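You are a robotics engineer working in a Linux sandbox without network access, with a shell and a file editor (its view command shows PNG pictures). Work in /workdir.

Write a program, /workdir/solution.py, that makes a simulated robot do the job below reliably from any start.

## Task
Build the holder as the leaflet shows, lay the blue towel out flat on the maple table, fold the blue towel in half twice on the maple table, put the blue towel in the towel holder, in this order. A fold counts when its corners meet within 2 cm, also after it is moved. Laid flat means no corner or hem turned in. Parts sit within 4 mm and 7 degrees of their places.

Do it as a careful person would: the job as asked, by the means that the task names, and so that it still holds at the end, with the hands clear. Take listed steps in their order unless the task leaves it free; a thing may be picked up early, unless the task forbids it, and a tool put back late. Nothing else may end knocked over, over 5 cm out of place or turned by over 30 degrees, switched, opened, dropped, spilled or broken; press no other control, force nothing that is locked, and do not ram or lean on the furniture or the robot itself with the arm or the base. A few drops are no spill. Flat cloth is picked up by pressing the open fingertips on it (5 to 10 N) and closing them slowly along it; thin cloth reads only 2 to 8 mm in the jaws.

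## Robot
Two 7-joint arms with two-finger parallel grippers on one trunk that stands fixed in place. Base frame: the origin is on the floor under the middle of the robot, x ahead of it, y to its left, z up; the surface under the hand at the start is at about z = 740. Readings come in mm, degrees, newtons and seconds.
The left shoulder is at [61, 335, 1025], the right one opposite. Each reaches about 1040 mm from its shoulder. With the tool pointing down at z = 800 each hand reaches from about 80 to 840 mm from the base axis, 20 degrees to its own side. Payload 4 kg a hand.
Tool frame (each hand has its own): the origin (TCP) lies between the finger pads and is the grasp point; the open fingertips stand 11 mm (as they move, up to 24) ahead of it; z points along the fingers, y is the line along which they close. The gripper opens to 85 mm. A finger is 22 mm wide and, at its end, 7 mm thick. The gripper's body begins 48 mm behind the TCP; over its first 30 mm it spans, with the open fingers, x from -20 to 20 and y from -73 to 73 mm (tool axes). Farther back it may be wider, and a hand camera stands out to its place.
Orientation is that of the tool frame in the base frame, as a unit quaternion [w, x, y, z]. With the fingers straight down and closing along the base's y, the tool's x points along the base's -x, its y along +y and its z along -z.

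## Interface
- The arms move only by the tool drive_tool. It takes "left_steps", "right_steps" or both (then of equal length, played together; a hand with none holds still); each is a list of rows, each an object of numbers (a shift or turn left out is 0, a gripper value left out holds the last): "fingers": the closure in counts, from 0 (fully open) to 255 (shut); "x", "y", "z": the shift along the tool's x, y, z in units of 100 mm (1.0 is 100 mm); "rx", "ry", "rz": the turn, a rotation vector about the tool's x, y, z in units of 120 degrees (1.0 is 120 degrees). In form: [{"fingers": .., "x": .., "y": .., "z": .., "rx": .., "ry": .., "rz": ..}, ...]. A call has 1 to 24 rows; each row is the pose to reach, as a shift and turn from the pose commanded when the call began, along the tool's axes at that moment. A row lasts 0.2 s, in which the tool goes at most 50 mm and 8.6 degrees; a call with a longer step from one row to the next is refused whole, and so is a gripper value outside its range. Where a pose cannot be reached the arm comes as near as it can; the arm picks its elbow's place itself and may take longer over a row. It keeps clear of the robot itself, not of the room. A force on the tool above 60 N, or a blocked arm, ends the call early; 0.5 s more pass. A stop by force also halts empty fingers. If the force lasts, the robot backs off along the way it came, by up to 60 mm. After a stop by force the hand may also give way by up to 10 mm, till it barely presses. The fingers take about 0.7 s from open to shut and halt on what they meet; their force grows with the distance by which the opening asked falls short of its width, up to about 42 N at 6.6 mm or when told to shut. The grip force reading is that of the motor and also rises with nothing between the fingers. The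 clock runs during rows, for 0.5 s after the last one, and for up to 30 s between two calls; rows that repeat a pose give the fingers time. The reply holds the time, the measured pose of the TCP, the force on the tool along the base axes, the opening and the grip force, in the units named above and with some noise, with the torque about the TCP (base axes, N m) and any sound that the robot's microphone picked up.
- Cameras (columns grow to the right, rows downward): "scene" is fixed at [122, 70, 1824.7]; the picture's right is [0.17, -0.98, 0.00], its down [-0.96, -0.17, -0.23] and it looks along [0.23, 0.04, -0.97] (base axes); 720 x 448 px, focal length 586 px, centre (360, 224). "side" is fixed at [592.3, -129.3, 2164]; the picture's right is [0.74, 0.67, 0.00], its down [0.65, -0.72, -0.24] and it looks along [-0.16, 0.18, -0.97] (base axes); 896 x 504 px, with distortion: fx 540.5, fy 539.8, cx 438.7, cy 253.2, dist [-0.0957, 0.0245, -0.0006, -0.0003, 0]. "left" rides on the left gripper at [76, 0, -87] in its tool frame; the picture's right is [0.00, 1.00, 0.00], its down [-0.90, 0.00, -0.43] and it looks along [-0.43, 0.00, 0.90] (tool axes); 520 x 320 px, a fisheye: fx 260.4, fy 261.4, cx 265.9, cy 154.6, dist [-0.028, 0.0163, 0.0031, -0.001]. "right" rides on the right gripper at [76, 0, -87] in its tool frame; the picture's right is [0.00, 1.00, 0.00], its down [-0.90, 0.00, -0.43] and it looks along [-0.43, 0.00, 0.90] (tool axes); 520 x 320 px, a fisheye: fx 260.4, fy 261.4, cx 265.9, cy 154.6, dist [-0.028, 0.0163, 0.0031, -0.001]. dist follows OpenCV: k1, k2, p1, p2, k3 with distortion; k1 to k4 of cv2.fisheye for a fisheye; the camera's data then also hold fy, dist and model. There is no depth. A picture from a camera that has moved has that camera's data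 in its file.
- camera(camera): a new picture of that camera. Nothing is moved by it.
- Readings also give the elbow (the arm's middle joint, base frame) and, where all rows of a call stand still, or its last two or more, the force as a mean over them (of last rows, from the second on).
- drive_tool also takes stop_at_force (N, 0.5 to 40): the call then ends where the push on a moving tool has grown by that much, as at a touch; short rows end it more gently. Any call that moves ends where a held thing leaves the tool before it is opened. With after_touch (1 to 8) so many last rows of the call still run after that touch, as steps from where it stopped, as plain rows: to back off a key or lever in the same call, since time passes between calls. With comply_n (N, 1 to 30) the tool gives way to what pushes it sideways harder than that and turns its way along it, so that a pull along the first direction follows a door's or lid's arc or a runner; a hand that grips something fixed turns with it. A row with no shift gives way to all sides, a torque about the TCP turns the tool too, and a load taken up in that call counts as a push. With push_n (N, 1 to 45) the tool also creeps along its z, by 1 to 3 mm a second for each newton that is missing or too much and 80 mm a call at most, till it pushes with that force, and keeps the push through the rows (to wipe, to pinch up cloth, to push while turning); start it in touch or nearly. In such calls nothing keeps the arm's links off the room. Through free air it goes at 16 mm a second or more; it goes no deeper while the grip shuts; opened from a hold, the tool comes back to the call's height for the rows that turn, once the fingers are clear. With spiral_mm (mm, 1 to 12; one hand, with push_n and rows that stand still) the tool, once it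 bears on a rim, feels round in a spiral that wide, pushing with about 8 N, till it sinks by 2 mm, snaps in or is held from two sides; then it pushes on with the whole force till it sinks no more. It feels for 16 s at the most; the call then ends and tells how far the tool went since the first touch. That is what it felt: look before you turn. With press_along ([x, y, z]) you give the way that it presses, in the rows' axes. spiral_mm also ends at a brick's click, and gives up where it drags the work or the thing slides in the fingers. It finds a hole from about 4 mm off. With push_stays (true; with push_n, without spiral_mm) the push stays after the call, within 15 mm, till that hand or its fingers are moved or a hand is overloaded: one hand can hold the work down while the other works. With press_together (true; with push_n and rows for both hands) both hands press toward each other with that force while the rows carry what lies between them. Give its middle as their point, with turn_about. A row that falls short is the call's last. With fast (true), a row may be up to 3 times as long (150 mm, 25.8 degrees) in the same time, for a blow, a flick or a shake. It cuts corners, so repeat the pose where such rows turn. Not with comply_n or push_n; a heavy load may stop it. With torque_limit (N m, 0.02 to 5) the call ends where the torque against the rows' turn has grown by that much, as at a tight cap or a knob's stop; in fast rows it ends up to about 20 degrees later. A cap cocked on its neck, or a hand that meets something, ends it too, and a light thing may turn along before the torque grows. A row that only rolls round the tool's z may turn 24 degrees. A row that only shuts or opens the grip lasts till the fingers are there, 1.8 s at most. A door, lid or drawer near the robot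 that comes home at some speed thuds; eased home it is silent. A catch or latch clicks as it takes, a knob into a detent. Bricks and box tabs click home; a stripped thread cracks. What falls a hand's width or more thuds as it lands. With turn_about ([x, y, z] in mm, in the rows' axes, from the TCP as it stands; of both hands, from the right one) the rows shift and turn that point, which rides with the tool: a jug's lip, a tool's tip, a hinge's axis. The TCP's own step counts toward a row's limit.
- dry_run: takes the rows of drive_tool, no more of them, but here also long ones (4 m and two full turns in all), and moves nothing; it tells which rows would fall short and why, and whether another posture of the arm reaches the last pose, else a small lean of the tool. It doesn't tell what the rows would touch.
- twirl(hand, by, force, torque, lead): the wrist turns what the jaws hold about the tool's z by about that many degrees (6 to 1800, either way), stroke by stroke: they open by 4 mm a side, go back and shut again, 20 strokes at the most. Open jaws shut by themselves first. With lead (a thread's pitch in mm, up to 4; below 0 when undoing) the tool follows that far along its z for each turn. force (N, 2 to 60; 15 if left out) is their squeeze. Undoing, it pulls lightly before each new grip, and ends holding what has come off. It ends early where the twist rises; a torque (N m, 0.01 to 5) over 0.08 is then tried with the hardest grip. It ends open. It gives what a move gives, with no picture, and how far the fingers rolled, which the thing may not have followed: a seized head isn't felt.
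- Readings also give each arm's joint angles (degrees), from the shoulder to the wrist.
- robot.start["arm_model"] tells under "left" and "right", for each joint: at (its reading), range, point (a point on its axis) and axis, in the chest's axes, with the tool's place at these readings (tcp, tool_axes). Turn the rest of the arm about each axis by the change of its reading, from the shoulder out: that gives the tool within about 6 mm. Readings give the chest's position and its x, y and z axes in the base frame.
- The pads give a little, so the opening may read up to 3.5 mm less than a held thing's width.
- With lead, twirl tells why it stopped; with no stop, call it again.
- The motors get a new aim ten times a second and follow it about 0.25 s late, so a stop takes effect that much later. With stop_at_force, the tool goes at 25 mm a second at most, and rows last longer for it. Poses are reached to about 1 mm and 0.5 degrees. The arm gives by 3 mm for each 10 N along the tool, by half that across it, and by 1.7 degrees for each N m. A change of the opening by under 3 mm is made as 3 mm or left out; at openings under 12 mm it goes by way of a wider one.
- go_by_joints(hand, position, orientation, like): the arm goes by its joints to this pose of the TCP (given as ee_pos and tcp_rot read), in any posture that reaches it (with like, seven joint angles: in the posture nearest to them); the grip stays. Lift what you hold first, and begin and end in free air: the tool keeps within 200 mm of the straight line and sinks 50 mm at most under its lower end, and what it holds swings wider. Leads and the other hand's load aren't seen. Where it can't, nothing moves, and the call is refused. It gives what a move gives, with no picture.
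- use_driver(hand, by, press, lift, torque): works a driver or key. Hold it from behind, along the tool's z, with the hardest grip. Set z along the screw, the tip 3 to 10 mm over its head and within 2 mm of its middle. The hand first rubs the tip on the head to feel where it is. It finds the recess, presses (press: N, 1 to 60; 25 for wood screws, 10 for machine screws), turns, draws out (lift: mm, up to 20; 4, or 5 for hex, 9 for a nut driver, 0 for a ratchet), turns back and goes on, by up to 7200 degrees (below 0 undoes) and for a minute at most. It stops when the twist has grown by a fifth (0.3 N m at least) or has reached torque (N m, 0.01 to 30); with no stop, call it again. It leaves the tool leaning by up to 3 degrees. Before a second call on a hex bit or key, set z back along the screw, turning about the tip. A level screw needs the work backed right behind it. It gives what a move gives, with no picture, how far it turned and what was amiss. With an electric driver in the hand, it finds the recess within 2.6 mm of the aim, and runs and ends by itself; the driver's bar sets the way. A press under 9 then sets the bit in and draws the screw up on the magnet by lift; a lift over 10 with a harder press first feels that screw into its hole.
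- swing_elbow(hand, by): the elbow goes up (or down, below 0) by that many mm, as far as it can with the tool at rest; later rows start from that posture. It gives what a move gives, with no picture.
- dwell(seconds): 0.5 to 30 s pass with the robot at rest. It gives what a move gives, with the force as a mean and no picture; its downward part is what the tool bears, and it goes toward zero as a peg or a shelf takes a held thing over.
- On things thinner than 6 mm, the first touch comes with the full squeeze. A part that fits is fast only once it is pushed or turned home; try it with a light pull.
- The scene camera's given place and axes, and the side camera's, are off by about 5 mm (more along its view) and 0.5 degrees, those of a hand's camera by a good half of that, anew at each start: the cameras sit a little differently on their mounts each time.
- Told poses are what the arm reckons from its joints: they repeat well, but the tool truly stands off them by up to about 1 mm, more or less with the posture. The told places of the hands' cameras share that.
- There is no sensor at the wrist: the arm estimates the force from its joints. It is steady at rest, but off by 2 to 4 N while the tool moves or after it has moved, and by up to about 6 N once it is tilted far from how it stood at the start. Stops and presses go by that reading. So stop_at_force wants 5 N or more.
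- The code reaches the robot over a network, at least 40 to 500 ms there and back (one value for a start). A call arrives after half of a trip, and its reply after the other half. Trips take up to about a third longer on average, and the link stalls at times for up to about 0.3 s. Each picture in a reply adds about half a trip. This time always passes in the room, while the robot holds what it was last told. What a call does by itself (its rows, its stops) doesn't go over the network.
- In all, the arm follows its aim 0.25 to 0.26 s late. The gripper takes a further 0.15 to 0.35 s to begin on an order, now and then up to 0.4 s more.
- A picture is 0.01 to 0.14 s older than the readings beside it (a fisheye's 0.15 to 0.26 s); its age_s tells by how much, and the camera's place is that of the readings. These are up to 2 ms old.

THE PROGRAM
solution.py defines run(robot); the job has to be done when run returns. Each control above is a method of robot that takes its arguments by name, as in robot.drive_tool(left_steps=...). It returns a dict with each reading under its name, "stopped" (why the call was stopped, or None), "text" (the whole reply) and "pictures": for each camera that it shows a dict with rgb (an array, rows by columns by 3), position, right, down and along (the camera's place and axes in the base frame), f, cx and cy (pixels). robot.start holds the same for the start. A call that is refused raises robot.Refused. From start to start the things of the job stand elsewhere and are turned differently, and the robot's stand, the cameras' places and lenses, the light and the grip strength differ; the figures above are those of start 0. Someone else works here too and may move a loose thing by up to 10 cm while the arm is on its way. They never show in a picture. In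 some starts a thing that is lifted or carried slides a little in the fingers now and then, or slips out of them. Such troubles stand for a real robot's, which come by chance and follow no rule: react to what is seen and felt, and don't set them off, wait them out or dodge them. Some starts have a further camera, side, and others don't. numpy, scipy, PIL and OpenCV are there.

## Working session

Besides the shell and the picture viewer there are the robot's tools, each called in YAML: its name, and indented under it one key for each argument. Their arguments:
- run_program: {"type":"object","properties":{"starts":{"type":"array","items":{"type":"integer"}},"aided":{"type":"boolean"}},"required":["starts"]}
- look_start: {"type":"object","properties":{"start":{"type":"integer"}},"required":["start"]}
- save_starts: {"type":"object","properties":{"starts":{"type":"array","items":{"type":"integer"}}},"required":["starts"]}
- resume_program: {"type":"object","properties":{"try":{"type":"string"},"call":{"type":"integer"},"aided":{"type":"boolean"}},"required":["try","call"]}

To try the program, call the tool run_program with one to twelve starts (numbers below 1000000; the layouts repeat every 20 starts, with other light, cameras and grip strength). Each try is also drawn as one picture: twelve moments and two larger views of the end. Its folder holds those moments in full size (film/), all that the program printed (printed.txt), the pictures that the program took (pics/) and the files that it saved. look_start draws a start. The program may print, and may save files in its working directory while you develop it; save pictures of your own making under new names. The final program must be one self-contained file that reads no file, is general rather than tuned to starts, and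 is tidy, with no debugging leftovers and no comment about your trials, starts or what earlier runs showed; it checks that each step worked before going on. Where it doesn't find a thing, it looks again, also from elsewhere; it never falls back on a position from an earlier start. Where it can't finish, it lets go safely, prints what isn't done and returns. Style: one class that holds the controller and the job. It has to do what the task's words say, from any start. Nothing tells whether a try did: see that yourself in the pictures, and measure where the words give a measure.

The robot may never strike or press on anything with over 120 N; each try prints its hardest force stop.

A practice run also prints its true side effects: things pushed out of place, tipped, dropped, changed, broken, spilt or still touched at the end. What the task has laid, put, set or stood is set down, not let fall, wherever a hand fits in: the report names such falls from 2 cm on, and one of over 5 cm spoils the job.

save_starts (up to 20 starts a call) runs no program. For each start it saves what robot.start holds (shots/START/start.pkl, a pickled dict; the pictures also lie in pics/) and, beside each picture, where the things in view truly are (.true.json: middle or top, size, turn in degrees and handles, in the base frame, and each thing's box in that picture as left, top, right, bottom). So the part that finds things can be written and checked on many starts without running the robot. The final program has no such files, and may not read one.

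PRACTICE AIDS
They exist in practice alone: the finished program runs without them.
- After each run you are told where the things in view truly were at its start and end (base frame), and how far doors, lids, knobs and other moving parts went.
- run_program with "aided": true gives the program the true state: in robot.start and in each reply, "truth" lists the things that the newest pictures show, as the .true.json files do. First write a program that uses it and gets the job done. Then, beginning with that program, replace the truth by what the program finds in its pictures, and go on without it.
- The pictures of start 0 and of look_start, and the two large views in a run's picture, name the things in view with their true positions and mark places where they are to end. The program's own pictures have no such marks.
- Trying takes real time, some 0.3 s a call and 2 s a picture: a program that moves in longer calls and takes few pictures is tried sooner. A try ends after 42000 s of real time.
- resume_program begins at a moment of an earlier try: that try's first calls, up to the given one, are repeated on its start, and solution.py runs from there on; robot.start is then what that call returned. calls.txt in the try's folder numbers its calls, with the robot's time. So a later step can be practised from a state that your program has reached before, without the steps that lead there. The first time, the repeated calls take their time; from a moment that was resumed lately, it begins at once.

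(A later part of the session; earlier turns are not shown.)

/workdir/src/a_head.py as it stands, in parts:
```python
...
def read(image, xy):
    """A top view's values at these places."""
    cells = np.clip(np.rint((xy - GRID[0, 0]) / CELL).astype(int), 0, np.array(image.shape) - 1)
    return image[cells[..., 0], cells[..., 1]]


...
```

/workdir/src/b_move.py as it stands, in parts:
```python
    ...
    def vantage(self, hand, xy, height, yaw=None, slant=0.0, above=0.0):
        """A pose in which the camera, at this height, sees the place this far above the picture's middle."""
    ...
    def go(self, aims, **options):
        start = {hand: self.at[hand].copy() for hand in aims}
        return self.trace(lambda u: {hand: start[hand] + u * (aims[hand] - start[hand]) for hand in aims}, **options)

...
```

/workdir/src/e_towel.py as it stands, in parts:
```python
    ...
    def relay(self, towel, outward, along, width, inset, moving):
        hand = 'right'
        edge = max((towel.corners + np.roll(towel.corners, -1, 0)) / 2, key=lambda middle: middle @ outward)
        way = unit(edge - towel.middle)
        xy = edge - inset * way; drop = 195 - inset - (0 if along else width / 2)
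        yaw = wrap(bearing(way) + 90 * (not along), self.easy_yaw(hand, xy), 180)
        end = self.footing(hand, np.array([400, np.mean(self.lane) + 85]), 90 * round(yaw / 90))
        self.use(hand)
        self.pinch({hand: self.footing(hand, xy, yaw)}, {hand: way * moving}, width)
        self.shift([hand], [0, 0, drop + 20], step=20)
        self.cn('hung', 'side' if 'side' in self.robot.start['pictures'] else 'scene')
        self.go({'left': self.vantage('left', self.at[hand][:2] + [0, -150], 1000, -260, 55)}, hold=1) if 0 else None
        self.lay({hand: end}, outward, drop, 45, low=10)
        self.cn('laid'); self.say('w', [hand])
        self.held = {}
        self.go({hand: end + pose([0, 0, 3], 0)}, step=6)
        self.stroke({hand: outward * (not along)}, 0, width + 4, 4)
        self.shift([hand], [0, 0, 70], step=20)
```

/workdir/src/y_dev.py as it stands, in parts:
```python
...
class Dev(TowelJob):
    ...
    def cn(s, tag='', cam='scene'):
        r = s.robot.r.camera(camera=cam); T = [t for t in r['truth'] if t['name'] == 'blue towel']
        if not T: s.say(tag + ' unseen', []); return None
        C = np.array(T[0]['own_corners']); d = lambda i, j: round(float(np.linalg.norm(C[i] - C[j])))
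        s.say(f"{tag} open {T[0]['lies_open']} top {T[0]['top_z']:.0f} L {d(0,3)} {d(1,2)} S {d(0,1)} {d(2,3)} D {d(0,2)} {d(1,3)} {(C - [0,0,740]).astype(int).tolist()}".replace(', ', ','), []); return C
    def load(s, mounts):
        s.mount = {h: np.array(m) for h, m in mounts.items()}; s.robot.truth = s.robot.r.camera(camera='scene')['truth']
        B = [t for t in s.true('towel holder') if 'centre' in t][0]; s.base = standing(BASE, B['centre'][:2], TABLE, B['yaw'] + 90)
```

```bash
cd /workdir; cat src/c_see.py; cat src/y_dev.py
```

```text
    # ------------------------------------------------------------------ seeing

    def look(self, hand):
        return self.develop(hand, self.robot.camera(camera=hand)['pictures'][hand], self.width(hand))

    def develop(self, hand, picture, width=OPEN):
        """Turn a hand camera's picture into a view with maps of the materials in it."""
        rgb = picture['rgb'].astype(np.float32)
        view = SimpleNamespace(
            hand=hand, told=np.array(picture['position'], float),
            told_axes=np.array([picture['right'], picture['down'], picture['along']], float).T,
            focal=np.array([picture['f'], picture['fy']]), centre=np.array([picture['cx'], picture['cy']]),
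            dist=np.array(picture['dist'], float), grey=cv2.GaussianBlur(rgb.mean(2), (0, 0), 0.7))
        self.aim(view)
        x, y = np.meshgrid(*((np.arange(n) - c) / f for n, c, f in zip(rgb.shape[1::-1], view.centre, view.focal)))
        angle = radius = np.hypot(x, y) + 1e-9
        for _ in range(3):
            angle = radius / np.polyval([*view.dist[::-1], 1], angle ** 2)
        view.rays = np.dstack([x * np.sin(angle) / radius, y * np.sin(angle) / radius, np.cos(angle)])
        if width > OPEN - 5:
            fingers = (y > 0.56) | ((y > 0.12) & (abs(x) > 0.30) & (abs(x) < 0.28 + 1.7 * y))
        else:
            fingers = (abs(x) < 0.1) | ((y > 0.07) & (abs(x) < 0.23)) | (y > 0.27)
        view.free = (~fingers & (radius < 0.97)).astype(np.float32)
        view.free[[0, 1, -2, -1]] = 0
        red, green, blue = np.moveaxis(np.log(cv2.GaussianBlur(rgb, (0, 0), 0.8) + 4), -1, 0)
        warm, cool = red - green, blue - green
        if hand not in self.tint:
            seen = (overhead(view, view.free, TABLE) > 0.99) & (GRID[..., 0] > 220) & (GRID[..., 0] < 560)
            seen &= overhead(view, cv2.dilate(rgb.max(2), np.ones((3, 3))), TABLE) < 250
            light, a, b = (overhead(view, image, TABLE)[seen] for image in (red, warm, cool))
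            self.tint[hand] = [np.median(tone[light > np.percentile(light, 70)]) for tone in (a, b)]
        warm, cool = warm - self.tint[hand][0], cool - self.tint[hand][1]
        redness = warm + 0.45 * cool        # shadows leave this as it is
        level = np.percentile(view.grey[view.free > 0], 75)
        lit = np.clip((view.grey / level - 0.12) / 0.15, 0, 1)
        view.walnut = np.clip((redness - 0.075) / 0.04, -1, 1) * lit * view.free
        slope = np.hypot(np.hypot(*np.gradient(np.log(view.grey + 0.1 * level))),
                         np.hypot(*np.gradient(np.clip(redness, -0.02, 0.17))) * 5 * lit)
        view.ridge = (slope / np.hypot(cv2.dilate(slope, np.ones((5, 5))), 0.05)) ** 2 * view.free
        view.blueness = cool - warm         # 0 on the table, 0.4 on white and over 1 on the towel's blue
        return view

    def aim(self, view):
        """Place the view's camera by what is known of its mount."""
        shift, turn = self.mount[view.hand][:3], self.mount[view.hand][3:]
        view.place = view.told + view.told_axes @ shift
        view.axes = view.told_axes @ Rotation.from_rotvec(turn, degrees=True).as_matrix()

    def edges(self, view, thing, others, span):
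        """The part's visible outline points, their normals, and how many pixels off the edge is found."""
        points, normals = outline(thing, view.place)
        step = normals * np.linalg.norm(points - view.place, axis=1, keepdims=True) / view.focal[0]
        offsets = np.arange(-span - 1, span + 1.1, 0.5)
        probes = points[:, None] + offsets[:, None] * step[:, None]
        keep = sample(view, view.free, probes).min(1) > 0.99
        for other in others:
            keep &= ~hits(other, view.place, points + 3 * step) & ~hits(other, view.place, points)
        profile = sample(view, view.grey, probes)
        rise = (profile[:, 2:] - profile[:, :-2]) / (profile.mean(1, keepdims=True) + 15)
        peak = np.argmax((rise * np.exp(-(offsets[1:-1] / span) ** 2 / 2))[:, 1:-1], 1) + 1
        before, top, after = (rise[np.arange(len(rise)), peak + k] for k in (-1, 0, 1))
        found = offsets[peak + 1] + 0.25 * np.clip((after - before) / np.maximum(2 * top - before - after, 1e-6), -2, 2)
        return points[keep], normals[keep], found[keep], np.clip(top[keep] / 0.12, 0, 1) ** 2

    def fit(self, thing, views, others=(), calibrate=False, spans=(9, 6, 4, 3, 2.5, 2.5)):
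        """Move the part, and if asked the camera's mount, onto the edges seen. Gives the share that fits."""
        hand, share = views[0].hand, 0.0
        spread = np.array([30, 30, 10, 1, 3, 3, 3, 0.3, 0.3, 0.3])      # part, edge blur, camera shift and turn
        spread[3:] *= 1 if calibrate else 1e-3
        for span in spans:
            rows, found, weights = [], [], []
            for view in views:
                points, normals, offsets, strength = self.edges(view, thing, others, span)
                rays = points - view.place
                gain = normals * view.focal[0] / np.linalg.norm(rays, axis=1, keepdims=True)
                rows.append(np.column_stack([
                    gain[:, :2], np.radians(np.cross(points - thing.middle, gain)[:, 2]), np.ones(len(gain)),
                    -gain @ view.axes, -np.radians(np.cross(rays, gain)) @ view.axes]))
                found.append(offsets)
                weights.append(strength)
            rows, found, weights = np.vstack(rows), np.concatenate(found), np.concatenate(weights)
            if len(found) < 20:
                return 0.0
            prior = np.concatenate([np.zeros(4), -self.mount[hand] * calibrate])
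            error = found
            for width in (span, span / 2, span / 4, span / 4):
                weighted = rows.T * weights / (1 + (error / width) ** 2)
                change = np.linalg.solve(weighted @ rows + np.diag(spread ** -2.0),
                                         weighted @ found + prior * spread ** -2.0)
                error = found - rows @ change
            vars(thing).update(vars(standing(BASE, thing.middle[:2] + change[:2], TABLE, thing.yaw + change[2])))
            if calibrate:
                self.mount[hand] = self.mount[hand] + change[4:]
                for view in views:
                    self.aim(view)
            share = float(np.mean((abs(error) < 1.2) & (weights > 0.1)))
        return share

    def see_slats(self, views):
        """The loose slats that show in the views."""
        grooves = [standing(GROOVE, local(self.base, 0, side * GROOVE_OFFSET), TABLE + BASE[2] - GROOVE[2], self.base.yaw)
                   for side in (-1, 1)]
        table = standing((600, 1110, 0), (420, self.base.middle[1] + 305), TABLE, 0)
        known = [self.slat_place(name) for name in self.seated]
        sizes, found = [SIDE, SIDE, CROSS][len(known):], []
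        while sizes:
            for view in views:
                rays = view.rays @ view.axes.T
                ground = view.place[:2] + rays[..., :2] * (TABLE - view.place[2]) / np.minimum(rays[..., 2:], -0.01)
                on_base, *others = (hits(thing, view.place, view.place + rays)
                                    for thing in (self.base, *grooves, *known, *found))
                new = view.free * inside(table, ground) * ~np.any(others, 0)
                plain = sum(cv2.erode(new * region, np.ones((5, 5))) for region in (on_base, ~on_base))
                maps = np.dstack([np.where(on_base, 0.5, view.walnut) * new, (view.ridge - 0.3) * plain])
                view.unexplained = cv2.GaussianBlur(maps.astype(np.float32), (0, 0), 0.6)
            score, slat = best_slat(sizes, views)
            self.say(slat and f'  see{len(views)} {score:.2f} {slat.size[0]} {slat.middle} {slat.yaw:.0f} up{slat.axes[:, 2] * 10}' or 'none', [])
            if score < 0.3:
                break
            slat.score = score
            found.append(slat)
            sizes.remove(slat.size)
        return found

    def towel_in(self, views, z=TABLE + 2):
        """The towel's outline and top views of what all views agree on at this height; None if it does not show."""
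        tones = [np.where(overhead(view, view.free, z) > 0.99, overhead(view, view.blueness, z), np.nan) for view in views]
        low, high = (np.nan_to_num(extreme.reduce(tones)) for extreme in (np.fmin, np.fmax))
        pale = np.clip((low - 0.2) / 0.1, 0, 1)
        near = cv2.dilate((high > 0.8).astype(np.uint8), disc(23))
        _, labels = cv2.connectedComponents(near * (pale > 0.5))
        areas = np.bincount(labels[high > 0.8], minlength=2)[1:]
        if areas.max() * CELL ** 2 < 5000:
            return None
        cloth = (labels == areas.argmax() + 1) & (low > 0.35 * cv2.dilate(low, disc(5)))
        cloth = cv2.morphologyEx(cloth.astype(np.uint8), cv2.MORPH_CLOSE, disc(9))
        shape = max(cv2.findContours(cloth, cv2.RETR_EXTERNAL, cv2.CHAIN_APPROX_NONE)[0], key=len)
        outline = GRID[shape[:, 0, 1], shape[:, 0, 0]]
        corners, stray = four_sides(outline)
        return SimpleNamespace(
            blue=np.clip((low - 0.55) / 0.3, 0, 1), white=pale * np.clip((1 - high) / 0.3, 0, 1), cloth=cloth,
            other=(pale > 0.5) & (near == 0), outline=outline, corners=corners, stray=stray, middle=GRID[cloth > 0].mean(0),
            sides=np.linalg.norm(corners - np.roll(corners, -1, 0), axis=1))


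import pickle, time, sys
np.set_printoptions(precision=1, suppress=True, linewidth=200)
class Spy:
    def __init__(s, robot):
        s.r = robot; s.start = robot.start; s.n = 0; s.calls = 0; s.truth = robot.start.get('truth'); s.T = time.time(); s.last = None
        if 'left_ee_pos' not in s.start or 'chest position' not in s.start: s.start = s.dwell(seconds=0.5)
    def camera(s, camera):
        r = s.r.camera(camera=camera); s.n += 1; s.calls += 1; c = dict(r['pictures'][camera])
        if 'truth' in r: c['truth'] = s.truth = r['truth']
        c['reading'] = s.last and {k: v for k, v in s.last.items() if k not in ('pictures', 'text', 'arm_model', 'truth')}
        pickle.dump(c, open(f'p{s.n:03d}_{camera}_{sys._getframe(2).f_code.co_name.replace("_", "")}.pkl', 'wb')); return r
    def __getattr__(s, name):
        def f(**k):
            r = getattr(s.r, name)(**k); s.calls += 1
            if 'left_ee_pos' in r: s.last = r
            with open('log.txt', 'a') as o: o.write(f"#{s.calls} {sys._getframe(1).f_code.co_name} { {a: b for a, b in k.items() if 'steps' not in a} } {r['text']}\n")
            return r
        return f
class Dev(TowelJob):
    def say(s, tag, hs=HANDS):
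        r = s.reading
        with open('say.txt', 'a') as o: print(tag, f"#{s.robot.calls} t{r['clock']:.0f}({time.time()-s.robot.T:.0f})", (r['stopped'] or '')[:7], *[f"{h[0]}: {s.tip(h)} F{r[h+'_contact_force']} w{r[h+'_grip_width']}" for h in hs], file=o)
    inject = 0; rng = None
    def play(s, paths, widths=None, **k):
        h = next(iter(paths)); who = sys._getframe(3).f_code.co_name + sys._getframe(4).f_code.co_name
        if s.inject and h in s.held and s.held[h] > 2 and not k and not widths and len(paths[h]) > 4:
            s.rng = s.rng or np.random.default_rng(int(s.robot.start['left_ee_pos'][0] * 1000 + s.robot.start['pictures']['left']['f'] * 100))
            if s.rng.random() < 0.3:
                s.inject -= 1; i = int(s.rng.integers(2, len(paths[h]))); w = s.held.pop(h) + 6
                TowelJob.play(s, {h: paths[h][:i + 1]}, {h: [0] * (i - 1) + [w + 12] * 2}); s.say('INJECT', [h]); s.held = {}
                raise InterruptedError(s.tip(h)[:2])
        return TowelJob.play(s, paths, widths, **k)
    def true(s, name, cam=None):
        if cam: s.robot.camera(cam)
        return [t for t in s.robot.truth if t['name'] == name]
    def layout(s):
        B = s.true('slat board')[0]['centre']
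        L = [(360,461),(397,461),(392,469),(395,462),(367,467),(367,461),(390,461),(380,465),(380,415),(371,460),(369,470),(405,469),(380,468),(364,569),(359,466),(409,411),(384,466),(372,567),(396,462),(385,520)]
        return int(np.argmin(np.linalg.norm(np.array(L) - B[:2], axis=1)))
    def towel_in(s, views, *a):
        t = TowelJob.towel_in(s, views, *a); T = s.true('blue towel') if s.robot.truth else []
        m = f'SEE p{s.robot.n} ' + (f'stray {t.stray:.0f} sides {t.sides.round()} mid {t.middle.round()}' if t else 'none')
        if T:
            C = np.array(T[0]['own_corners']); d = lambda i, j: round(float(np.linalg.norm(C[i] - C[j])))
            m += f" | open {T[0]['lies_open']} top {T[0]['top_z']:.0f} L {d(0,3)} {d(1,2)} S {d(0,1)} {d(2,3)} D {d(0,2)} {d(1,3)} {(C - [0,0,740]).astype(int).tolist()}".replace(', ', ',')
        s.say(m, []); return t
    def cn(s, tag='', cam='scene'):
        r = s.robot.r.camera(camera=cam); T = [t for t in r['truth'] if t['name'] == 'blue towel']
        if not T: s.say(tag + ' unseen', []); return None
        C = np.array(T[0]['own_corners']); d = lambda i, j: round(float(np.linalg.norm(C[i] - C[j])))
        s.say(f"{tag} open {T[0]['lies_open']} top {T[0]['top_z']:.0f} L {d(0,3)} {d(1,2)} S {d(0,1)} {d(2,3)} D {d(0,2)} {d(1,3)} {(C - [0,0,740]).astype(int).tolist()}".replace(', ', ','), []); return C
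    def load(s, mounts):
        s.mount = {h: np.array(m) for h, m in mounts.items()}; s.robot.truth = s.robot.r.camera(camera='scene')['truth']
        B = [t for t in s.true('towel holder') if 'centre' in t][0]; s.base = standing(BASE, B['centre'][:2], TABLE, B['yaw'] + 90)
```

```bash
cd /workdir; cat src/d_build.py
```

```text
    # ------------------------------------------------------------------ building the holder

    def slat_place(self, name):
        """Where a slat belongs on the base as last seen."""
        base, top = self.base, TABLE + BASE[2]
        if name == 'cross':
            return standing(CROSS, local(base, NOTCH_OFFSET), top, base.yaw + 90)
        return standing(SIDE, local(base, 0, GROOVE_OFFSET if name == 'left' else -GROOVE_OFFSET), top - GROOVE[2], base.yaw)

    def see_base(self, views, calibrate=False):
        """Find the base in the views. True if it was found."""
        view = views[-1]
        guesses = [(self.base.middle[:2], self.base.yaw)] if self.base else []
        for xy, yaw in chain(guesses, oblongs(overhead(view, view.walnut, TABLE + BASE[2]), BASE, 20, 0.4)):
            known, mount = self.base, self.mount[view.hand]
            self.base = standing(BASE, xy, TABLE, yaw)
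            slats = [self.slat_place(name) for name in self.seated]
            if self.fit(self.base, views, slats, calibrate, (9, 9, 6, 6, 4, 3, 2.5, 2.5)) > (0.7 if mount.any() or calibrate else 0.45):
                return True
            self.base, self.mount[view.hand] = known, mount
        return False

    def find_base(self, hand, yaw=None):
        """Look for the base where it was, then from higher up along the table."""
        places = [(np.array([380.0, y]), 1180) for y in (-200, -50, -350, 150)]
        self.use(hand)
        for xy, height in ([(self.base.middle[:2], 1060)] if self.base else []) + places:
            for _ in range(2):
                self.travel({hand: self.vantage(hand, xy, height, yaw)}, hold=1)
                if not self.see_base([self.look(hand)]):
                    break
                if height < 1100 and np.linalg.norm(self.base.middle[:2] - xy) < 30:
                    return
                xy, height = self.base.middle[:2], 1060
        raise RuntimeError('the base of the holder was not found')

    def calibrate(self, hand):
        """Learn how the hand's camera sits from views of the base with the hand turned and shifted."""
        for _ in range(3):
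            self.find_base(hand)
            views = []
            for yaw, across in ((-260, 0), (-180, 80), (-180, -80), (-100, 0)):
                aim = self.vantage(hand, local(self.base, 0, across), 1035, self.base.yaw + yaw)
                if self.reaches(hand, aim):
                    self.travel({hand: aim}, hold=1)
                    views.append(self.look(hand))
            if self.see_base(views, calibrate=True):
                return
        raise RuntimeError('a camera could not be calibrated')

    def inspect(self, slat):
        """Three views across a slat, from the hand that is nearer to it."""
        hand, xy = 'left' if slat.middle[1] > 0 else 'right', slat.middle[:2]
        self.use(hand)
        yaw = wrap(slat.yaw - 90, self.easy_yaw(hand, xy), 180)
        views = []
        for slant in (-21, 0, 21):
            self.travel({hand: self.vantage(hand, xy, 1030, yaw, slant, 14)}, widths={hand: OPEN}, hold=1)
            views.append(self.look(hand))
        return views

    def find_slat(self, size, near):
        """Look for a slat of this size near a place, then all along the table. Gives it and the others seen."""
        for spot in (near, *(np.array([380.0, y]) for y in (500, 300, 100, -100, -300))):
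            hand = 'left' if spot[1] > 0 else 'right'
            self.use(hand)
            self.travel({hand: self.vantage(hand, spot, 1150, -180)}, widths={hand: OPEN}, hold=1)
            slats = self.see_slats([self.look(hand)]) or [standing(size, spot, TABLE, 0)]
            guess = min(slats, key=lambda slat: np.linalg.norm(slat.middle[:2] - spot))
            for _ in range(3):
                slats = self.see_slats(self.inspect(guess))
                slat = min((slat for slat in slats if slat.size == size), default=None,
                           key=lambda slat: np.linalg.norm(slat.middle[:2] - near) - 400 * slat.score)
                if slat is None:
                    break
                if np.linalg.norm((slat.middle - guess.middle)[:2]) < 45 and abs(wrap(slat.yaw - guess.yaw, 0, 180)) < 20:
                    return slat, [other for other in slats if other is not slat]
                guess = slat
        raise RuntimeError('a slat was not found')

    def stand(self, size):
        """Where on the base the left hand leaves a slat for the right one."""
        return standing(size, local(self.base, 0, 50), TABLE + BASE[2], self.base.yaw)

    def plan(self, hand, slat, name, along=0.0):
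        """The most upright grip on the slat's faces with which the hand brings it to its seat, else to the stand."""
        goals = [(name, False)] + [(name, True)] * (name == 'cross') if (hand, name) != ('left', 'right') else []
        for goals in (goals, [('stand', False)] * (hand == 'left')):
            for pitch, yaw, (goal, turned) in product(sorted(range(-36, 29, 2), key=abs), (-180, 0), goals):
                plan = SimpleNamespace(grip=pose([along, 0, slat.size[2] / 2 - BITE], yaw, pitch), size=slat.size,
                                       goal=goal, turned=turned)
                tilts = (-6, 6) if goal in HANDS else (0,)
                aims = [self.holding(hand, thing, plan.grip) + pose([0, 0, up], 0, tilt)
                        for thing, some in ((slat, (0,)), (self.target(plan), tilts))
                        for up, tilt in product((-5, max(0, CARRY - foot(thing))), some)]
                if all(self.reaches(hand, aim, 5) and abs(self.posture(hand, aim)[0] - 180 - aim[3]) < 162 for aim in aims):
                    return plan
        return None

    def target(self, plan):
        seat = self.stand(plan.size) if plan.goal == 'stand' else self.slat_place(plan.goal)
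        return standing(seat.size, seat.middle[:2], foot(seat), seat.yaw + 180 * plan.turned)

    def grasp(self, hand, thing, grip, width, depth):
        """Move in along the fingers and close on a slat that is this wide. True if the hand has it."""
        aim = self.holding(hand, thing, grip)
        back = pose(-frame(*aim[3:])[:, 2], 0)
        self.travel({hand: aim + (depth + 14) * back}, widths={hand: min(width + 14, OPEN)})
        if not self.go({hand: aim}, step=8, stop_at_force=10):
            self.go({hand: self.at[hand] + 3 * back})
        if np.linalg.norm(self.at[hand][:3] - aim[:3]) < 8:
            self.grip([hand], 0)
            if abs(self.width(hand) - width) < 4.5:
                self.held[hand] = width - 6
                return True
        self.let_go(hand, width)
        return False

    def let_go(self, hand, width=SIDE[1]):
        self.grip([hand], min(width + 14, OPEN))
        self.shift([hand], -(BITE + 25) * self.axes(hand)[:, 2], step=25)

    def lift(self, hand, thing):
        """Raise a grasped slat to where it clears the others and the towel."""
        self.shift([hand], [0, 0, CARRY - foot(thing)], step=14, ease=True)

    def crowding(self, slat, others):
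        """The direction in which a lying slat has to move for the fingers to fit beside it, if any."""
        across = heading(slat.yaw + 90)
        for side, other in product((1, -1), others):
            beside = slat.middle[:2] + side * np.outer(np.arange(0, slat.size[2] / 2 + 42, 4), across)
            if other.axes[2, 2] > 0.7 and inside(other, beside, 6).any():
                return -side * across
        return None

    def nudge(self, hand, slat, toward):
        """Press on the slat, on its upper edge if it stands steeply, and drag it."""
        steep = abs(slat.axes[2, 2]) > 0.6
        spot = slat.middle + slat.axes @ (np.sign(slat.axes[2]) * slat.size / 2 * [0, 1, steep])
        aim = pose(spot + [*(4 * toward * steep), 0], wrap(slat.yaw, self.easy_yaw(hand, spot), 180))
        self.travel({hand: aim + pose([0, 0, 20], 0)}, widths={hand: 0})
        self.go({hand: aim - pose([0, 0, 10], 0)}, step=4, stop_at_force=6)
        self.shift([hand], [*(toward * (70 if steep else 45)), 0], step=3, push_n=8 if steep else 12)
        self.shift([hand], [0, 0, 40])

    def turn_upright(self, giver, taker, slat, name, end):
        """Pick a lying slat up by its edges and pass it to the other hand. Gives that hand's plan."""
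        side, face = 1 if taker == 'left' else -1, np.sign(slat.axes[2, 1])
        meeting = standing(slat.size, (410, self.base.middle[1] + 215), CARRY,
                           20 * side + 90 * (1 + face * side), 0, 45 * face)
        depth = 4 + drawn_back(slat.size[2])
        for along, pitch, yaw in product((32 * end, -32 * end), sorted(range(-20, 21, 4), key=abs), (-180, 0)):
            edges = pose([along, -face * depth, 0], yaw, pitch, -90 * face * np.cos(np.radians(yaw)))
            plan = self.plan(taker, meeting, name, -along)
            if plan and all(self.reaches(giver, self.holding(giver, thing, edges), -35) for thing in (slat, meeting)):
                break
        else:
            return None
        if not self.grasp(giver, slat, edges, slat.size[2], depth):
            return None
        self.lift(giver, slat)
        self.go({giver: self.holding(giver, meeting, edges)}, step=30, ease=True)
        taken = self.grasp(taker, meeting, plan.grip, SIDE[1], BITE + 25)
        if not taken:
            self.go({giver: self.holding(giver, standing(slat.size, meeting.middle[:2], TABLE - 2, meeting.yaw, 0, 90 * face), edges)},
                    step=8, stop_at_force=9)
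        self.let_go(giver, slat.size[2])
        self.use(taker)
        return plan if taken else None

    def approach(self, hand, plan):
        """Carry the held slat to the base, and see where the base is now."""
        over = standing(plan.size, local(self.base, 45, 135), CARRY, self.target(plan).yaw)
        self.go({hand: self.holding(hand, over, plan.grip)}, step=35, ease=True, hold=1)
        if not self.see_base([self.look(hand)]):
            self.find_base(hand, self.at[hand][3])
        self.say(f'base {self.base.middle[:2]} {self.base.yaw:.2f}', [hand])

    def seat_slat(self, hand, plan):
        """Lower the held slat into its place by feel. True if it is there."""
        seat = self.target(plan)
        depth = rim = {'cross': 48.0, 'stand': 0.0}.get(plan.goal, GROOVE[2])

        def aim(along, across, height, tilt=0.0):
            xy = local(seat, along + seat.size[2] / 2 * np.sin(np.radians(tilt)), across)
            return self.holding(hand, standing(seat.size, xy, foot(seat) + rim + height, seat.yaw, tilt), plan.grip)

        def lower(along, across=0.0, end=-depth - 3):
            """Come down at this offset till the slat bears, and tell how far under the rim that is."""
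            self.go({hand: aim(along, across, end)}, step=4, stop_at_force=9)
            return aim(0, 0, 0)[2] - self.tip(hand)[2]

        def hop(sunk, along):
            self.play({hand: [self.at[hand] + pose([0, 0, 2], 0), aim(along, 0, 2 - sunk)]})
            return lower(along)

        if plan.goal == 'stand':
            self.go({hand: aim(0, 0, 30)}, step=30, ease=True)
            lower(0, 0, -12)
            return True
        aside = 17 * np.sign((self.base.middle - seat.middle)[:2] @ heading(seat.yaw + 90))
        self.go({hand: aim(7, aside, 30)}, step=30, ease=True)
        for lead, wide in ((1, 3.5), (-1, 5.0), (1, 7.0), (-1, 9.0)):
            # Setting the slat down beside its seat levels it in the fingers and gives the rim's height.
            rim -= lower(7 * lead, aside, -14)
            self.say(f'rim {rim:.1f}', [hand])
            self.shift([hand], [0, 0, 4])
            sweep = np.interp(np.arange(15), [0, 7, 12, 14], [-wide, wide, -wide, 0])
            if plan.goal == 'cross':
                self.play({hand: [aim(7 * lead, -wide, 3), *(aim(7 * lead, across, -3.5) for across in sweep)]})
                sunk = lower(7 * lead)
                self.say(f'swept {sunk:.1f}', [hand])
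                offsets = SEARCH if sunk > 16 else ()
            else:
                back, tilt = -lead * 3 * wide, lead * 6
                self.play({hand: [aim(back, -wide, 3, tilt), *(aim(back, across, -3.5, tilt) for across in sweep),
                                  aim(back, 0, -8, tilt), aim(back / 2, 0, -8, tilt), aim(0, 0, -8, tilt),
                                  aim(lead, 0, -8, tilt / 2)]})
                sunk = lower(lead)
                self.say(f'swept {sunk:.1f}', [hand])
                offsets = lead * np.arange(3.5, 14, 2.5) if sunk > 3 else ()
            for along in offsets:
                if sunk < depth - 2.5:
                    sunk = hop(sunk, along)
                    self.say(f'hop {along} {sunk:.1f}', [hand])
            if sunk >= depth - 2.5:
                return True
            self.shift([hand], [0, 0, sunk + 12], step=10)
            self.go({hand: aim(-7 * lead, aside, 10)})
        lower(0, aside, -14)
        return False

    def pick_slat(self, name, slat, others, misses):
        """Take the slat as it stands or lies, or else move it to lie better. Gives the hand that has it and its plan."""
        hand, other = ('left', 'right') if slat.middle[1] > 120 else ('right', 'left')
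        on_base = inside(self.base, slat.middle[:2])
        away = self.crowding(slat, others + [self.slat_place(seated) for seated in self.seated])
        self.use(hand)
        if slat.axes[2, 2] > 0.96 and misses % 3 < 2:
            plan = self.plan(hand, slat, name)
            if not plan or not self.grasp(hand, slat, plan.grip, SIDE[1], BITE):
                return hand, None
            if on_base and slat.size == SIDE:
                self.shift([hand], [0, 0, TABLE + BASE[2] + 30 - foot(slat)], step=14, ease=True)
            else:
                self.lift(hand, slat)
                self.approach(hand, plan)
            return hand, plan
        if abs(slat.axes[2, 2]) < 0.6 and away is None and misses % 3 < 2:
            plan = self.turn_upright(hand, other, slat, name, (-1) ** misses)
            if plan:
                self.approach(other, plan)
            return other, plan
        rising = slat.axes[:2, 2] * np.sign(slat.axes[2, 2])
        if away is None and 0.1 < abs(slat.axes[2, 2]) < 0.98:
            away = -unit(rising)
        elif away is None:
            away = heading(wrap(slat.yaw, 0, 180) - 90 * np.sign(slat.middle[1] - self.base.middle[1] - 200))
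        self.nudge(hand, slat, away)
        return hand, None

    def install(self, name):
        """Bring a slat to its seat, wherever it stands or has fallen."""
        size, near, misses, passed = self.slat_place(name).size, np.array([380.0, 540.0]), 0, False
        for _ in range(16):
            if passed or inside(self.base, near, 40):
                self.find_base('right')
            slat, others = (self.stand(size), []) if passed else self.find_slat(size, near)
            misses = misses + 1 if np.linalg.norm(slat.middle[:2] - near) < 6 and not passed else 0
            near, passed = slat.middle[:2], False
            try:
                hand, plan = self.pick_slat(name, slat, others, misses)
                if plan:
                    there = self.seat_slat(hand, plan)
                    near, misses, passed = self.tip(hand)[:2], -1, plan.goal == 'stand'
                    self.let_go(hand)
                    if there and not passed:
                        return self.seated.append(name)
            except InterruptedError as slip:
                near, misses = slip.args[0], -1
                self.say('SLIPPED')
                self.set_down()
        raise RuntimeError('a slat did not go into its place')

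    def build_holder(self):
        for hand in ('right', 'left'):
            self.calibrate(hand)
        for name in ('right', 'left', 'cross'):
            self.install(name)
```

```bash
cd /workdir; cat t17.py; cat ts.sh; cat sv.sh; cat t14.py; cat lg.py; cat mock.py; sed -n '/def fold/,$p' old/src_046/e_towel.py
```

```text
from tc import *
for d in sorted(glob.glob('runs/04[27]_start1[012][178]')):
    out=[]
    for h in HANDS:
        fs=[f for f in sorted(glob.glob(d+'/p*.pkl')) if h in f]
        if not fs: continue
        run,st=d[5:8],d.split('start')[1]
        try: J=job(int(run),int(st))
        except Exception: continue
        c=pickle.load(open(fs[0],'rb')); v=J.develop(h,c); rgb=c['rgb'].astype(np.float32)
        seen=(overhead(v,v.free,TABLE)>0.99)&(GRID[...,0]>220)&(GRID[...,0]<560)
        P=overhead(v,rgb,TABLE)[seen]; br=P[P[:,1]>np.median(P[:,1])]
        out.append(f"{h[0]} tint {np.array(J.tint[h])*100} rgb {np.median(br,0).astype(int)} sat {np.mean(br.max(1)>250):.2f}")
    print(d[5:],*out)
#!/bin/bash
# ts.sh run starts... : towel story
r=$(printf %03d $1); shift
for s in "$@"; do echo "== $s"; grep -E "^(SEE|SLIPPED|BUILT|FLAT|FOLDED|FAILED|hung|laid|over|390|270|closed|pinched|w |low|dragged|VARIANT)" runs/${r}_start$s/say.txt | sed -E 's/ F\[[^]]*\]//g; s/ t[0-9]+\([0-9]+\)//; s/ +/ /g; s/ [lr]: \[[^]]*\]//g; s/ mid \[[^]]*\]//; s/ a-?[0-9]+ i-?[0-9]+//g; s/\. / /g; s/\.\]/]/g' | awk '/^(closed|pinched|w |low|dragged|390|270|BUILT|FLAT|FOLDED|VARIANT|SLIPPED)/{printf "%s; ", $0; next} {print}' | tail -n +${FROM:-1}; done
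#!/bin/bash
# sv.sh run start [from] [to]
grep -v "see1\|^hop\|^base\|^none" runs/$(printf %03d $1)_start$2/say.txt | sed 's/ F\[.*\] w/ w/; s/([0-9]*) / /; s/  */ /g; s/\.[0-9]\([] ]\)/\1/g' | cut -c1-110 | sed -n "${3:-1},${4:-200}p"
from tc import *
ims=[]
for run,st,i in eval(sys.argv[1]):
    J=job(run,int(st)); fs=sorted(glob.glob(f'runs/{run:03d}_start{st}/p*.pkl'))
    for h in HANDS:
        f=[f for f in fs if h in f][0]; J.develop(h,pickle.load(open(f,'rb')))
    fs=[f for f in fs if 'seetowel' in f][2*i:2*i+2]
    cs=[pickle.load(open(f,'rb')) for f in fs]; vs=[J.develop(h,c) for h,c in zip(HANDS,cs)]; t=J.towel_in(vs)
    T=[x for x in cs[1].get('truth',[]) if x['name']=='blue towel']; y=t.middle[1]; k=float(sys.argv[2]) if len(sys.argv)>2 else 1.1
    im=show(J,vs,[c['rgb'] for c in cs],t,k=k,yr=(y-240,y+240),xr=(230,640),true=T[0]['own_corners'] if T else None)
    for p in t.outline: im[np.clip(int((640-p[0])*k),0,im.shape[0]-1),np.clip(int((y+240-p[1])*k),0,im.shape[1]-1)]=(0,0,255)
    ims.append(im[:int(408*k),:int(478*k)])
grid(ims,min(len(ims),3))
import sys,re,numpy as np
from scipy.spatial.transform import Rotation as R
run,st,a,b=map(int,sys.argv[1:5]); hs=sys.argv[5:] or ['left']
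for blk in re.split(r'(?m)^(?=#\d+ )',open(f'/workdir/runs/{run:03d}_start{st}/log.txt').read())[1:]:
    n=int(blk.split()[0][1:])
    if not a<=n<=b: continue
    g=lambda k:eval(re.search(k+r': (.*)',blk).group(1)); o=[]
    for h in hs:
        M=R.from_quat(np.roll(g(h+'_tcp_rot'),-1)).as_matrix(); y,r,p=R.from_matrix(M*[-1,1,-1]).as_euler('ZXY',degrees=True)
        o.append(f"{h[0]}{(g(h+'_ee_pos')+24*M[:,2]).round().astype(int).tolist()} {y:.0f},{-p:.0f},{r:.0f} F{np.round(g(h+'_contact_force')).astype(int).tolist()} w{g(h+'_grip_width')}".replace(', ',','))
    extra=[l[:130] for l in blk.split('\n')[1:] if l and not l.startswith(('left_','right_','chest'))]
    print(n,re.search(r'\{(.*?)\}',blk).group(1).replace("'",'')[:22],g('clock'),*o,*extra)
"""Kinematic stand-in for smoke tests: python mock.py layout [layout...]"""
import sys,os,pickle,json,glob,numpy as np,cv2,importlib.util,io,contextlib,traceback
from scipy.spatial.transform import Rotation as Ro
sp=importlib.util.spec_from_file_location('sol','/workdir/solution.py'); S=importlib.util.module_from_spec(sp); sp.loader.exec_module(S)
class Mock:
    class Refused(Exception): pass
    def __init__(s,n):
        st=pickle.load(open(f'/workdir/shots/{n}/start.pkl','rb')); T={}
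        for f in glob.glob(f'/workdir/shots/{n}/**/*.true.json',recursive=True):
            j=json.load(open(f))
            for t in (j if isinstance(j,list) else j['things']):
                if 'centre' in t: T[(t['name'],tuple(t['centre']))]=t
        s.T=list(T.values()); s.P={}
        for i,t in enumerate(s.T):
            sz={'towel holder':S.BASE,'side slat':S.SIDE,'cross slat':S.CROSS,'slat board':(290,140,12)}.get(t['name'])
            if sz: s.P[i]=S.standing(sz,t['centre'][:2],752 if sz[1]==10 else 740,t['yaw']+90)
            if t['name']=='towel holder': s.base=s.P[i]
        s.towel=S.standing((392,275,2),(390,[t for t in s.T if t['name']=='blue towel'][0]['centre'][1]),740,88)
        s.H={h:dict(p=np.array(st[h+'_ee_pos']),R=np.diag([-1.,1,-1]),w=85.,yaw=0.,held=None) for h in S.HANDS}
        for h in S.HANDS: s.H[h]['R']=S.frame(-180); s.H[h]['yaw']=-180.
        s.t=0; s.calls=0; s.pics=0; s.start=s.read(); s.start['truth']=s.truth()
    def truth(s):
        for i,p in s.P.items(): s.T[i]=dict(s.T[i],centre=p.middle.round().tolist(),yaw=p.yaw-90,tilt=0)
        return s.T
    def read(s,stopped=None):
        r={'stopped':stopped,'text':'','clock':s.t,'chest position':[0,0,1025]}
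        for h,H in s.H.items():
            sh=np.array([61,335 if h=='left' else -335,1025]); w=H['p']-309*H['R'][:,2]; q=S.bearing(w-sh)-180-H['yaw']
            far=np.linalg.norm(w-sh); lean=np.degrees(np.arccos((w-sh)[2]/far)-np.arccos(np.clip((421**2+far**2-314**2)/(842*far),-1,1)))
            if s.calls>3 and lean<3: print('   MOCK lean',h,round(lean),H['p'].round(),s.calls)
            if s.calls>3 and (abs(q)>178 or not 262<np.linalg.norm(w-sh)<712): print('   MOCK reach',h,round(q),round(np.linalg.norm(w-sh)),H['p'].round())
            r.update({h+'_ee_pos':H['p'].tolist(),h+'_tcp_rot':np.roll(Ro.from_matrix(H['R']).as_quat(),1).tolist(),h+'_grip_width':H['w'],h+'_contact_force':[0,0,0],h+'_elbow':sh.tolist(),h+'_joint angles':[0,20,0,0,0,0]+[q if h=='left' else -q]})
        return r
    def dwell(s,seconds): s.t+=seconds; return s.read()
    def drive_tool(s,stop_at_force=None,push_n=None,**k):
        stopped=None; s.calls+=1
        for h,H in s.H.items():
            rows=k.get(h+'_steps')
            if not rows: continue
            assert 1<=len(rows)<=24; p0,R0=H['p'].copy(),H['R'].copy()
            for r in rows:
                p=p0+R0@np.array([r['x'],r['y'],r['z']])*100; R=R0@Ro.from_rotvec(np.array([r['rx'],r['ry'],r['rz']])*120,degrees=True).as_matrix()
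                if np.linalg.norm(p-H['p'])>50.01*(3 if k.get('fast') else 1) or S.angle_between(R,H['R'])>8.61*(3 if k.get('fast') else 1): raise s.Refused(f'step {np.linalg.norm(p-H["p"])} {S.angle_between(R,H["R"])}')
                H['p'],H['R']=p,R; H['yaw']=S.wrap(Ro.from_matrix(R*[-1,1,-1]).as_euler('ZXY',degrees=True)[0],H['yaw']); tip=p+24*R[:,2]
                if 'fingers' in r:
                    H['w']=85*(1-r['fingers']/255)
                    if H['w']>11: H['held']=None
                    elif H['held'] is None:
                        for P in s.P.values():
                            if P.size[1]==10 and np.linalg.norm((P.middle-tip)[:2])<8 and tip[2]<815: H['held']=(P,tip[2]-P.middle[2]); H['rel']=R.T@P.axes
                    H['w']=10. if H['held'] else max(H['w'],2.5)
                if H['held']:
                    P,dz=H['held']; P.middle=tip-[0,0,dz]; P.axes=R@H['rel']; P.yaw=S.bearing(P.axes[:,0]); d=(P.middle-s.base.middle)@s.base.axes
                    if stop_at_force:
                        floor=(747 if np.hypot(d[0],abs(d[1])-98)<2 else 753 if abs(abs(d[1])-98)<2 else 759) if P.size==S.SIDE else (759 if np.hypot(d[0]-110,d[1])<2 else 783 if abs(d[0]-110)<2 else 807)
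                        e=floor-(P.middle[2]-P.size[2]/2)
                        if e>0: H['p'][2]+=e; P.middle[2]+=e; stopped='force'; break
            if push_n: H['p'][2]+=742-(H['p']+24*H['R'][:,2])[2]
        s.t+=0.2*max(len(k.get(h+'_steps',[])) for h in S.HANDS)+0.7
        return s.read(stopped)
    def camera(s,camera):
        s.pics+=1
        if camera not in s.H: return {'pictures':{camera:{}},'truth':s.truth()}
        H=s.H[camera]; R=H['R']; A=R@np.array([[0,1,0],[-0.9015,0,-0.4328],[-0.4328,0,0.9015]]).T; o=H['p']+R@[76,0,-87]
        x,y=np.meshgrid((np.arange(520)-260)/260,(np.arange(320)-160)/260); a=np.hypot(x,y)+1e-9; D=np.dstack([x/a*np.sin(a),y/a*np.sin(a),np.cos(a)])@A.T
        at=lambda z:o+D*((z-o[2])/np.minimum(D[...,2],-1e-3))[...,None]
        im=np.zeros((320,520,3))+[215,180,120]; G=at(742); m=S.inside(s.towel,G[...,:2]); im[m]=[60,110,170]
        im[m&(((G[...,:2]-s.towel.middle[:2])@S.heading(s.towel.yaw+90)+120)%39.5<13)]=[215,210,195]
        for P in sorted(s.P.values(),key=lambda P:(P.size[1]==10,-np.linalg.norm(P.middle-o))):
            im[S.hits(P,o,o+D)]=[225,220,205] if P.size[1]==140 else [80,50,32]; G=at(P.middle[2]+P.size[2]/2)[...,:2]
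            if P.size[1]!=140: im[S.inside(P,G)]=[150,105,75]
            if P.size==S.SIDE: im[S.inside(S.standing((12,10,1),S.local(P,110),0,P.yaw),G)]=[40,25,15]
            if P.size==S.BASE:
                for sg in (1,-1): im[S.inside(S.standing(S.GROOVE,S.local(P,0,sg*98),0,P.yaw),G)]=[40,22,15]
        return {'truth':s.truth(),'pictures':{camera:dict(rgb=im.astype(np.uint8),position=o,right=A[:,0],down=A[:,1],along=A[:,2],f=260,fy=260,cx=260,cy=160,dist=[0,0,0,0])}}
os.makedirs('/tmp/mock',exist_ok=True); os.chdir('/tmp/mock')
for n in sys.argv[1:]:
    m=Mock(int(n)); out=io.StringIO()
    try:
        with contextlib.redirect_stdout(out): S.run(m)
    except Exception: out.write('CRASH '+traceback.format_exc()[-900:])
    L=out.getvalue().split('\n'); bad=[i for i,l in enumerate(L) if 'CRASH' in l]
    print(n,'t',round(m.t),'calls',m.calls,'pics',m.pics,*(L if os.environ.get('V') else [l for l in L if 'MOCK' in l or 'FAIL' in l or 'ot done' in l][:4]+(L[bad[0]:] if bad else [])),sep='\n' if bad or os.environ.get('V') else ' ')
    def fold(self, towel, toward, end, offset=0.0, brush=70):
        """Pinch the line that halves the longer sides, lift the towel by it and lay it down doubled."""
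        corners = np.roll(towel.corners, -int(towel.sides[1] > towel.sides[0]), 0)
        right, left = sorted(((corners[0] + corners[1]) / 2, (corners[2] + corners[3]) / 2), key=sum)
        line, gap = unit(left - right), np.linalg.norm(left - right) - 2 * INSET - 3
        splay, aims, ends = np.clip((260 - gap) / 6, 0, 22), {}, {}
        for hand, side in zip(HANDS, (1, -1)):
            xy = (left + right) / 2 + side * gap / 2 * line + offset * toward
            yaw = wrap(bearing(-side * line), self.easy_yaw(hand, xy))
            aims[hand] = self.footing(hand, xy, yaw, splay)
            ends[hand] = self.footing(hand, end + side * gap / 2 * toward[::-1], wrap(yaw, yaw, 90) + wrap(-yaw, 0, 90), splay)
        drop = (max(towel.sides) - PINCH) / 2
        self.pinch(aims, dict.fromkeys(HANDS, (0, 0)))
        self.shift(HANDS, [0, 0, drop - 25], step=20)
        self.cn('hung')
        self.lay(ends, toward, drop, brush, low=8)
        self.cn('laid')
        self.grip(HANDS, 30)
        self.shift(HANDS, [0, 0, 70], step=20)

    def stow(self, towel, outward):
        """Pinch all layers at one end of the folded towel and lay it into the holder from the open end."""
        hand, toward, drop = 'right', heading(self.base.yaw), TOWEL[0] / 2 - PINCH - 10
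        edge = max((towel.corners + np.roll(towel.corners, -1, 0)) / 2, key=lambda middle: middle @ outward)
        outward = unit(edge - towel.middle)
        xy, place = edge - (PINCH / 2 + 10) * outward, local(self.base, 20)
        turn = wrap(self.base.yaw - bearing(outward))
        yaw = wrap(self.base.yaw + 90, (self.easy_yaw(hand, place) + self.easy_yaw(hand, xy) + turn) / 2, 180)
        end = self.footing(hand, place, yaw, z=TABLE + BASE[2] + 3)
        self.use(hand)
        self.pinch({hand: self.footing(hand, xy, yaw - turn)}, {hand: (0, 0)})
        self.shift([hand], [0, 0, drop + 55], step=20)
        self.cn('hung')
        self.go({hand: end + pose([*(-100 * toward), drop + 85], 0)}, step=22, ease=True)
        self.cn('over')
        self.lay({hand: end}, toward, drop, 45)
        self.cn('laid')
        self.unpinch({hand: end}, {hand: toward})

    def measures(self, towel, length, width):
        """Whether the towel lies as an oblong of this size."""
        sides = np.roll(towel.sides, -int(towel.sides[1] > towel.sides[0]))
        return towel.stray < 11 and np.all(abs(sides - [length, width, length, width]) < 14)
```

```bash
cd /workdir; cat tc.py; ls runs | sed 's/_start.*//' | uniq -c | tail -12; ls runs/047_start127 | head -60; du -sh runs; df -h /workdir | tail -1
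```

```text
from vt import *
ns=build('a_head','b_move','c_see'); globals().update(ns)
def job(run=None,st=None):
    J=TowelJob.__new__(TowelJob); J.tint={}; J.mount={h:np.zeros(6) for h in HANDS}
    try: J.mount={h:np.array(m) for h,m in eval(open(f'runs/{run:03d}_start{st}/mount.txt').read()).items()}
    except Exception: pass
    return J
def top(view,rgb,z=742,xr=(170,640),yr=(-170,450),k=1.0):
    X,Y=np.meshgrid(np.arange(xr[1],xr[0],-1/k),np.arange(yr[1],yr[0],-1/k),indexing='ij')
    return sample(view,rgb,np.dstack([X,Y,np.full(X.shape,z)]))
def show(J,views,rgbs,t,z=742,xr=(170,640),yr=(-170,450),k=1.0,true=None):
    X,Y=np.meshgrid(np.arange(xr[1],xr[0],-1/k),np.arange(yr[1],yr[0],-1/k),indexing='ij'); P=np.dstack([X,Y,np.full(X.shape,z)])
    W=[(sample(v,v.free,P)>0.99)*unit(v.place-P)[...,2]**30 for v in views]
    im=(sum(w[...,None]*sample(v,r[...,::-1].copy(),P) for v,r,w in zip(views,rgbs,W))/(sum(W)+1e-30)[...,None]).astype(np.uint8).copy()
    px=lambda p:(int(round((yr[1]-p[1])*k)),int(round((xr[1]-p[0])*k)))
    if t is not None:
        if t.stray<25: cv2.polylines(im,[np.array([px(p) for p in t.corners])],True,(0,255,255),1)
        for c in own_corners(t):
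            if c.score<0.1: continue
            cv2.line(im,px(c.xy),px(c.xy+34*c.hems[0]),(0,0,255),1); cv2.line(im,px(c.xy),px(c.xy+42*c.hems[1]),(0,255,0),1)
            cv2.putText(im,f"{c.score*100:.0f}",px(c.xy-14*(c.hems[0]+c.hems[1])+[-4,14]),0,0.45,(0,0,0),1,cv2.LINE_AA)
        cv2.putText(im,f'stray {t.stray:.0f} '+' '.join(f'{d:.0f}' for d in np.linalg.norm(t.corners-np.roll(t.corners,1,0),axis=1)),(4,14),0,0.45,(0,0,0),1,cv2.LINE_AA)
    for p in (true if true is not None else []): cv2.circle(im,px(p),3,(255,0,255),1)
    return im
      1 036
      1 037
      1 038
      1 039
      1 040
      1 041
      8 042
      1 043
      1 044
      1 045
      8 046
     12 047
calls.txt
film
film.png
log.txt
mount.txt
p001_right_findbase.pkl
p002_right_findbase.pkl
p003_right_calibrate.pkl
p004_right_calibrate.pkl
p005_right_calibrate.pkl
p006_right_calibrate.pkl
p007_left_findbase.pkl
p008_left_calibrate.pkl
p009_left_calibrate.pkl
p010_left_calibrate.pkl
p011_left_calibrate.pkl
p012_left_findslat.pkl
p013_left_inspect.pkl
p014_left_inspect.pkl
p015_left_inspect.pkl
p016_left_approach.pkl
p017_right_findbase.pkl
p018_left_findslat.pkl
p019_left_inspect.pkl
p020_left_inspect.pkl
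p021_left_inspect.pkl
p022_left_approach.pkl
p023_left_findslat.pkl
p024_left_inspect.pkl
p025_left_inspect.pkl
p026_left_inspect.pkl
p027_left_inspect.pkl
p028_left_inspect.pkl
p029_left_inspect.pkl
p030_left_inspect.pkl
p031_left_inspect.pkl
p032_left_seetowel.pkl
p033_right_seetowel.pkl
p034_left_seetowel.pkl
p035_right_seetowel.pkl
p036_left_seetowel.pkl
p037_right_seetowel.pkl
p038_left_seetowel.pkl
p039_right_seetowel.pkl
p040_left_seetowel.pkl
p041_right_seetowel.pkl
p042_left_seetowel.pkl
p043_right_seetowel.pkl
p044_left_seetowel.pkl
p045_right_seetowel.pkl
pics
printed.txt
say.txt
solution.py
2.6G	runs
/dev/vda        252G  4.2G   77G   6% /
```

```bash
cd /workdir; python - <<'E'
import re
s=open('src/e_towel.py').read()
s=s.replace("""        self.cn('hung', 'side' if 'side' in self.robot.start['pictures'] else 'scene')
        self.go({'left': self.vantage('left', self.at[hand][:2] + [0, -150], 1000, -260, 55)}, hold=1) if 0 else None
""","""        self.cn('hung')
""")
open('src/e_towel.py','w').write(s)
E
cat t17.py >/dev/null; python - <<'E'
import pickle,glob,cv2,numpy as np
ims=[]
for st in (127,101,118,123):
    d=glob.glob(f'/workdir/runs/04[67]_start{st}')[-1]
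    row=[]
    for h in ('left','right'):
        f=[f for f in sorted(glob.glob(d+'/p*.pkl')) if h in f][0]
        row.append(pickle.load(open(f,'rb'))['rgb'])
    ims.append(np.vstack(row))
cv2.imwrite('/workdir/v/a.png',cv2.resize(np.hstack(ims),None,fx=0.75,fy=0.75,interpolation=cv2.INTER_AREA)[...,::-1])
E
```

```text
Traceback (most recent call last):
  File "<stdin>", line 4, in <module>
IndexError: list index out of range
```

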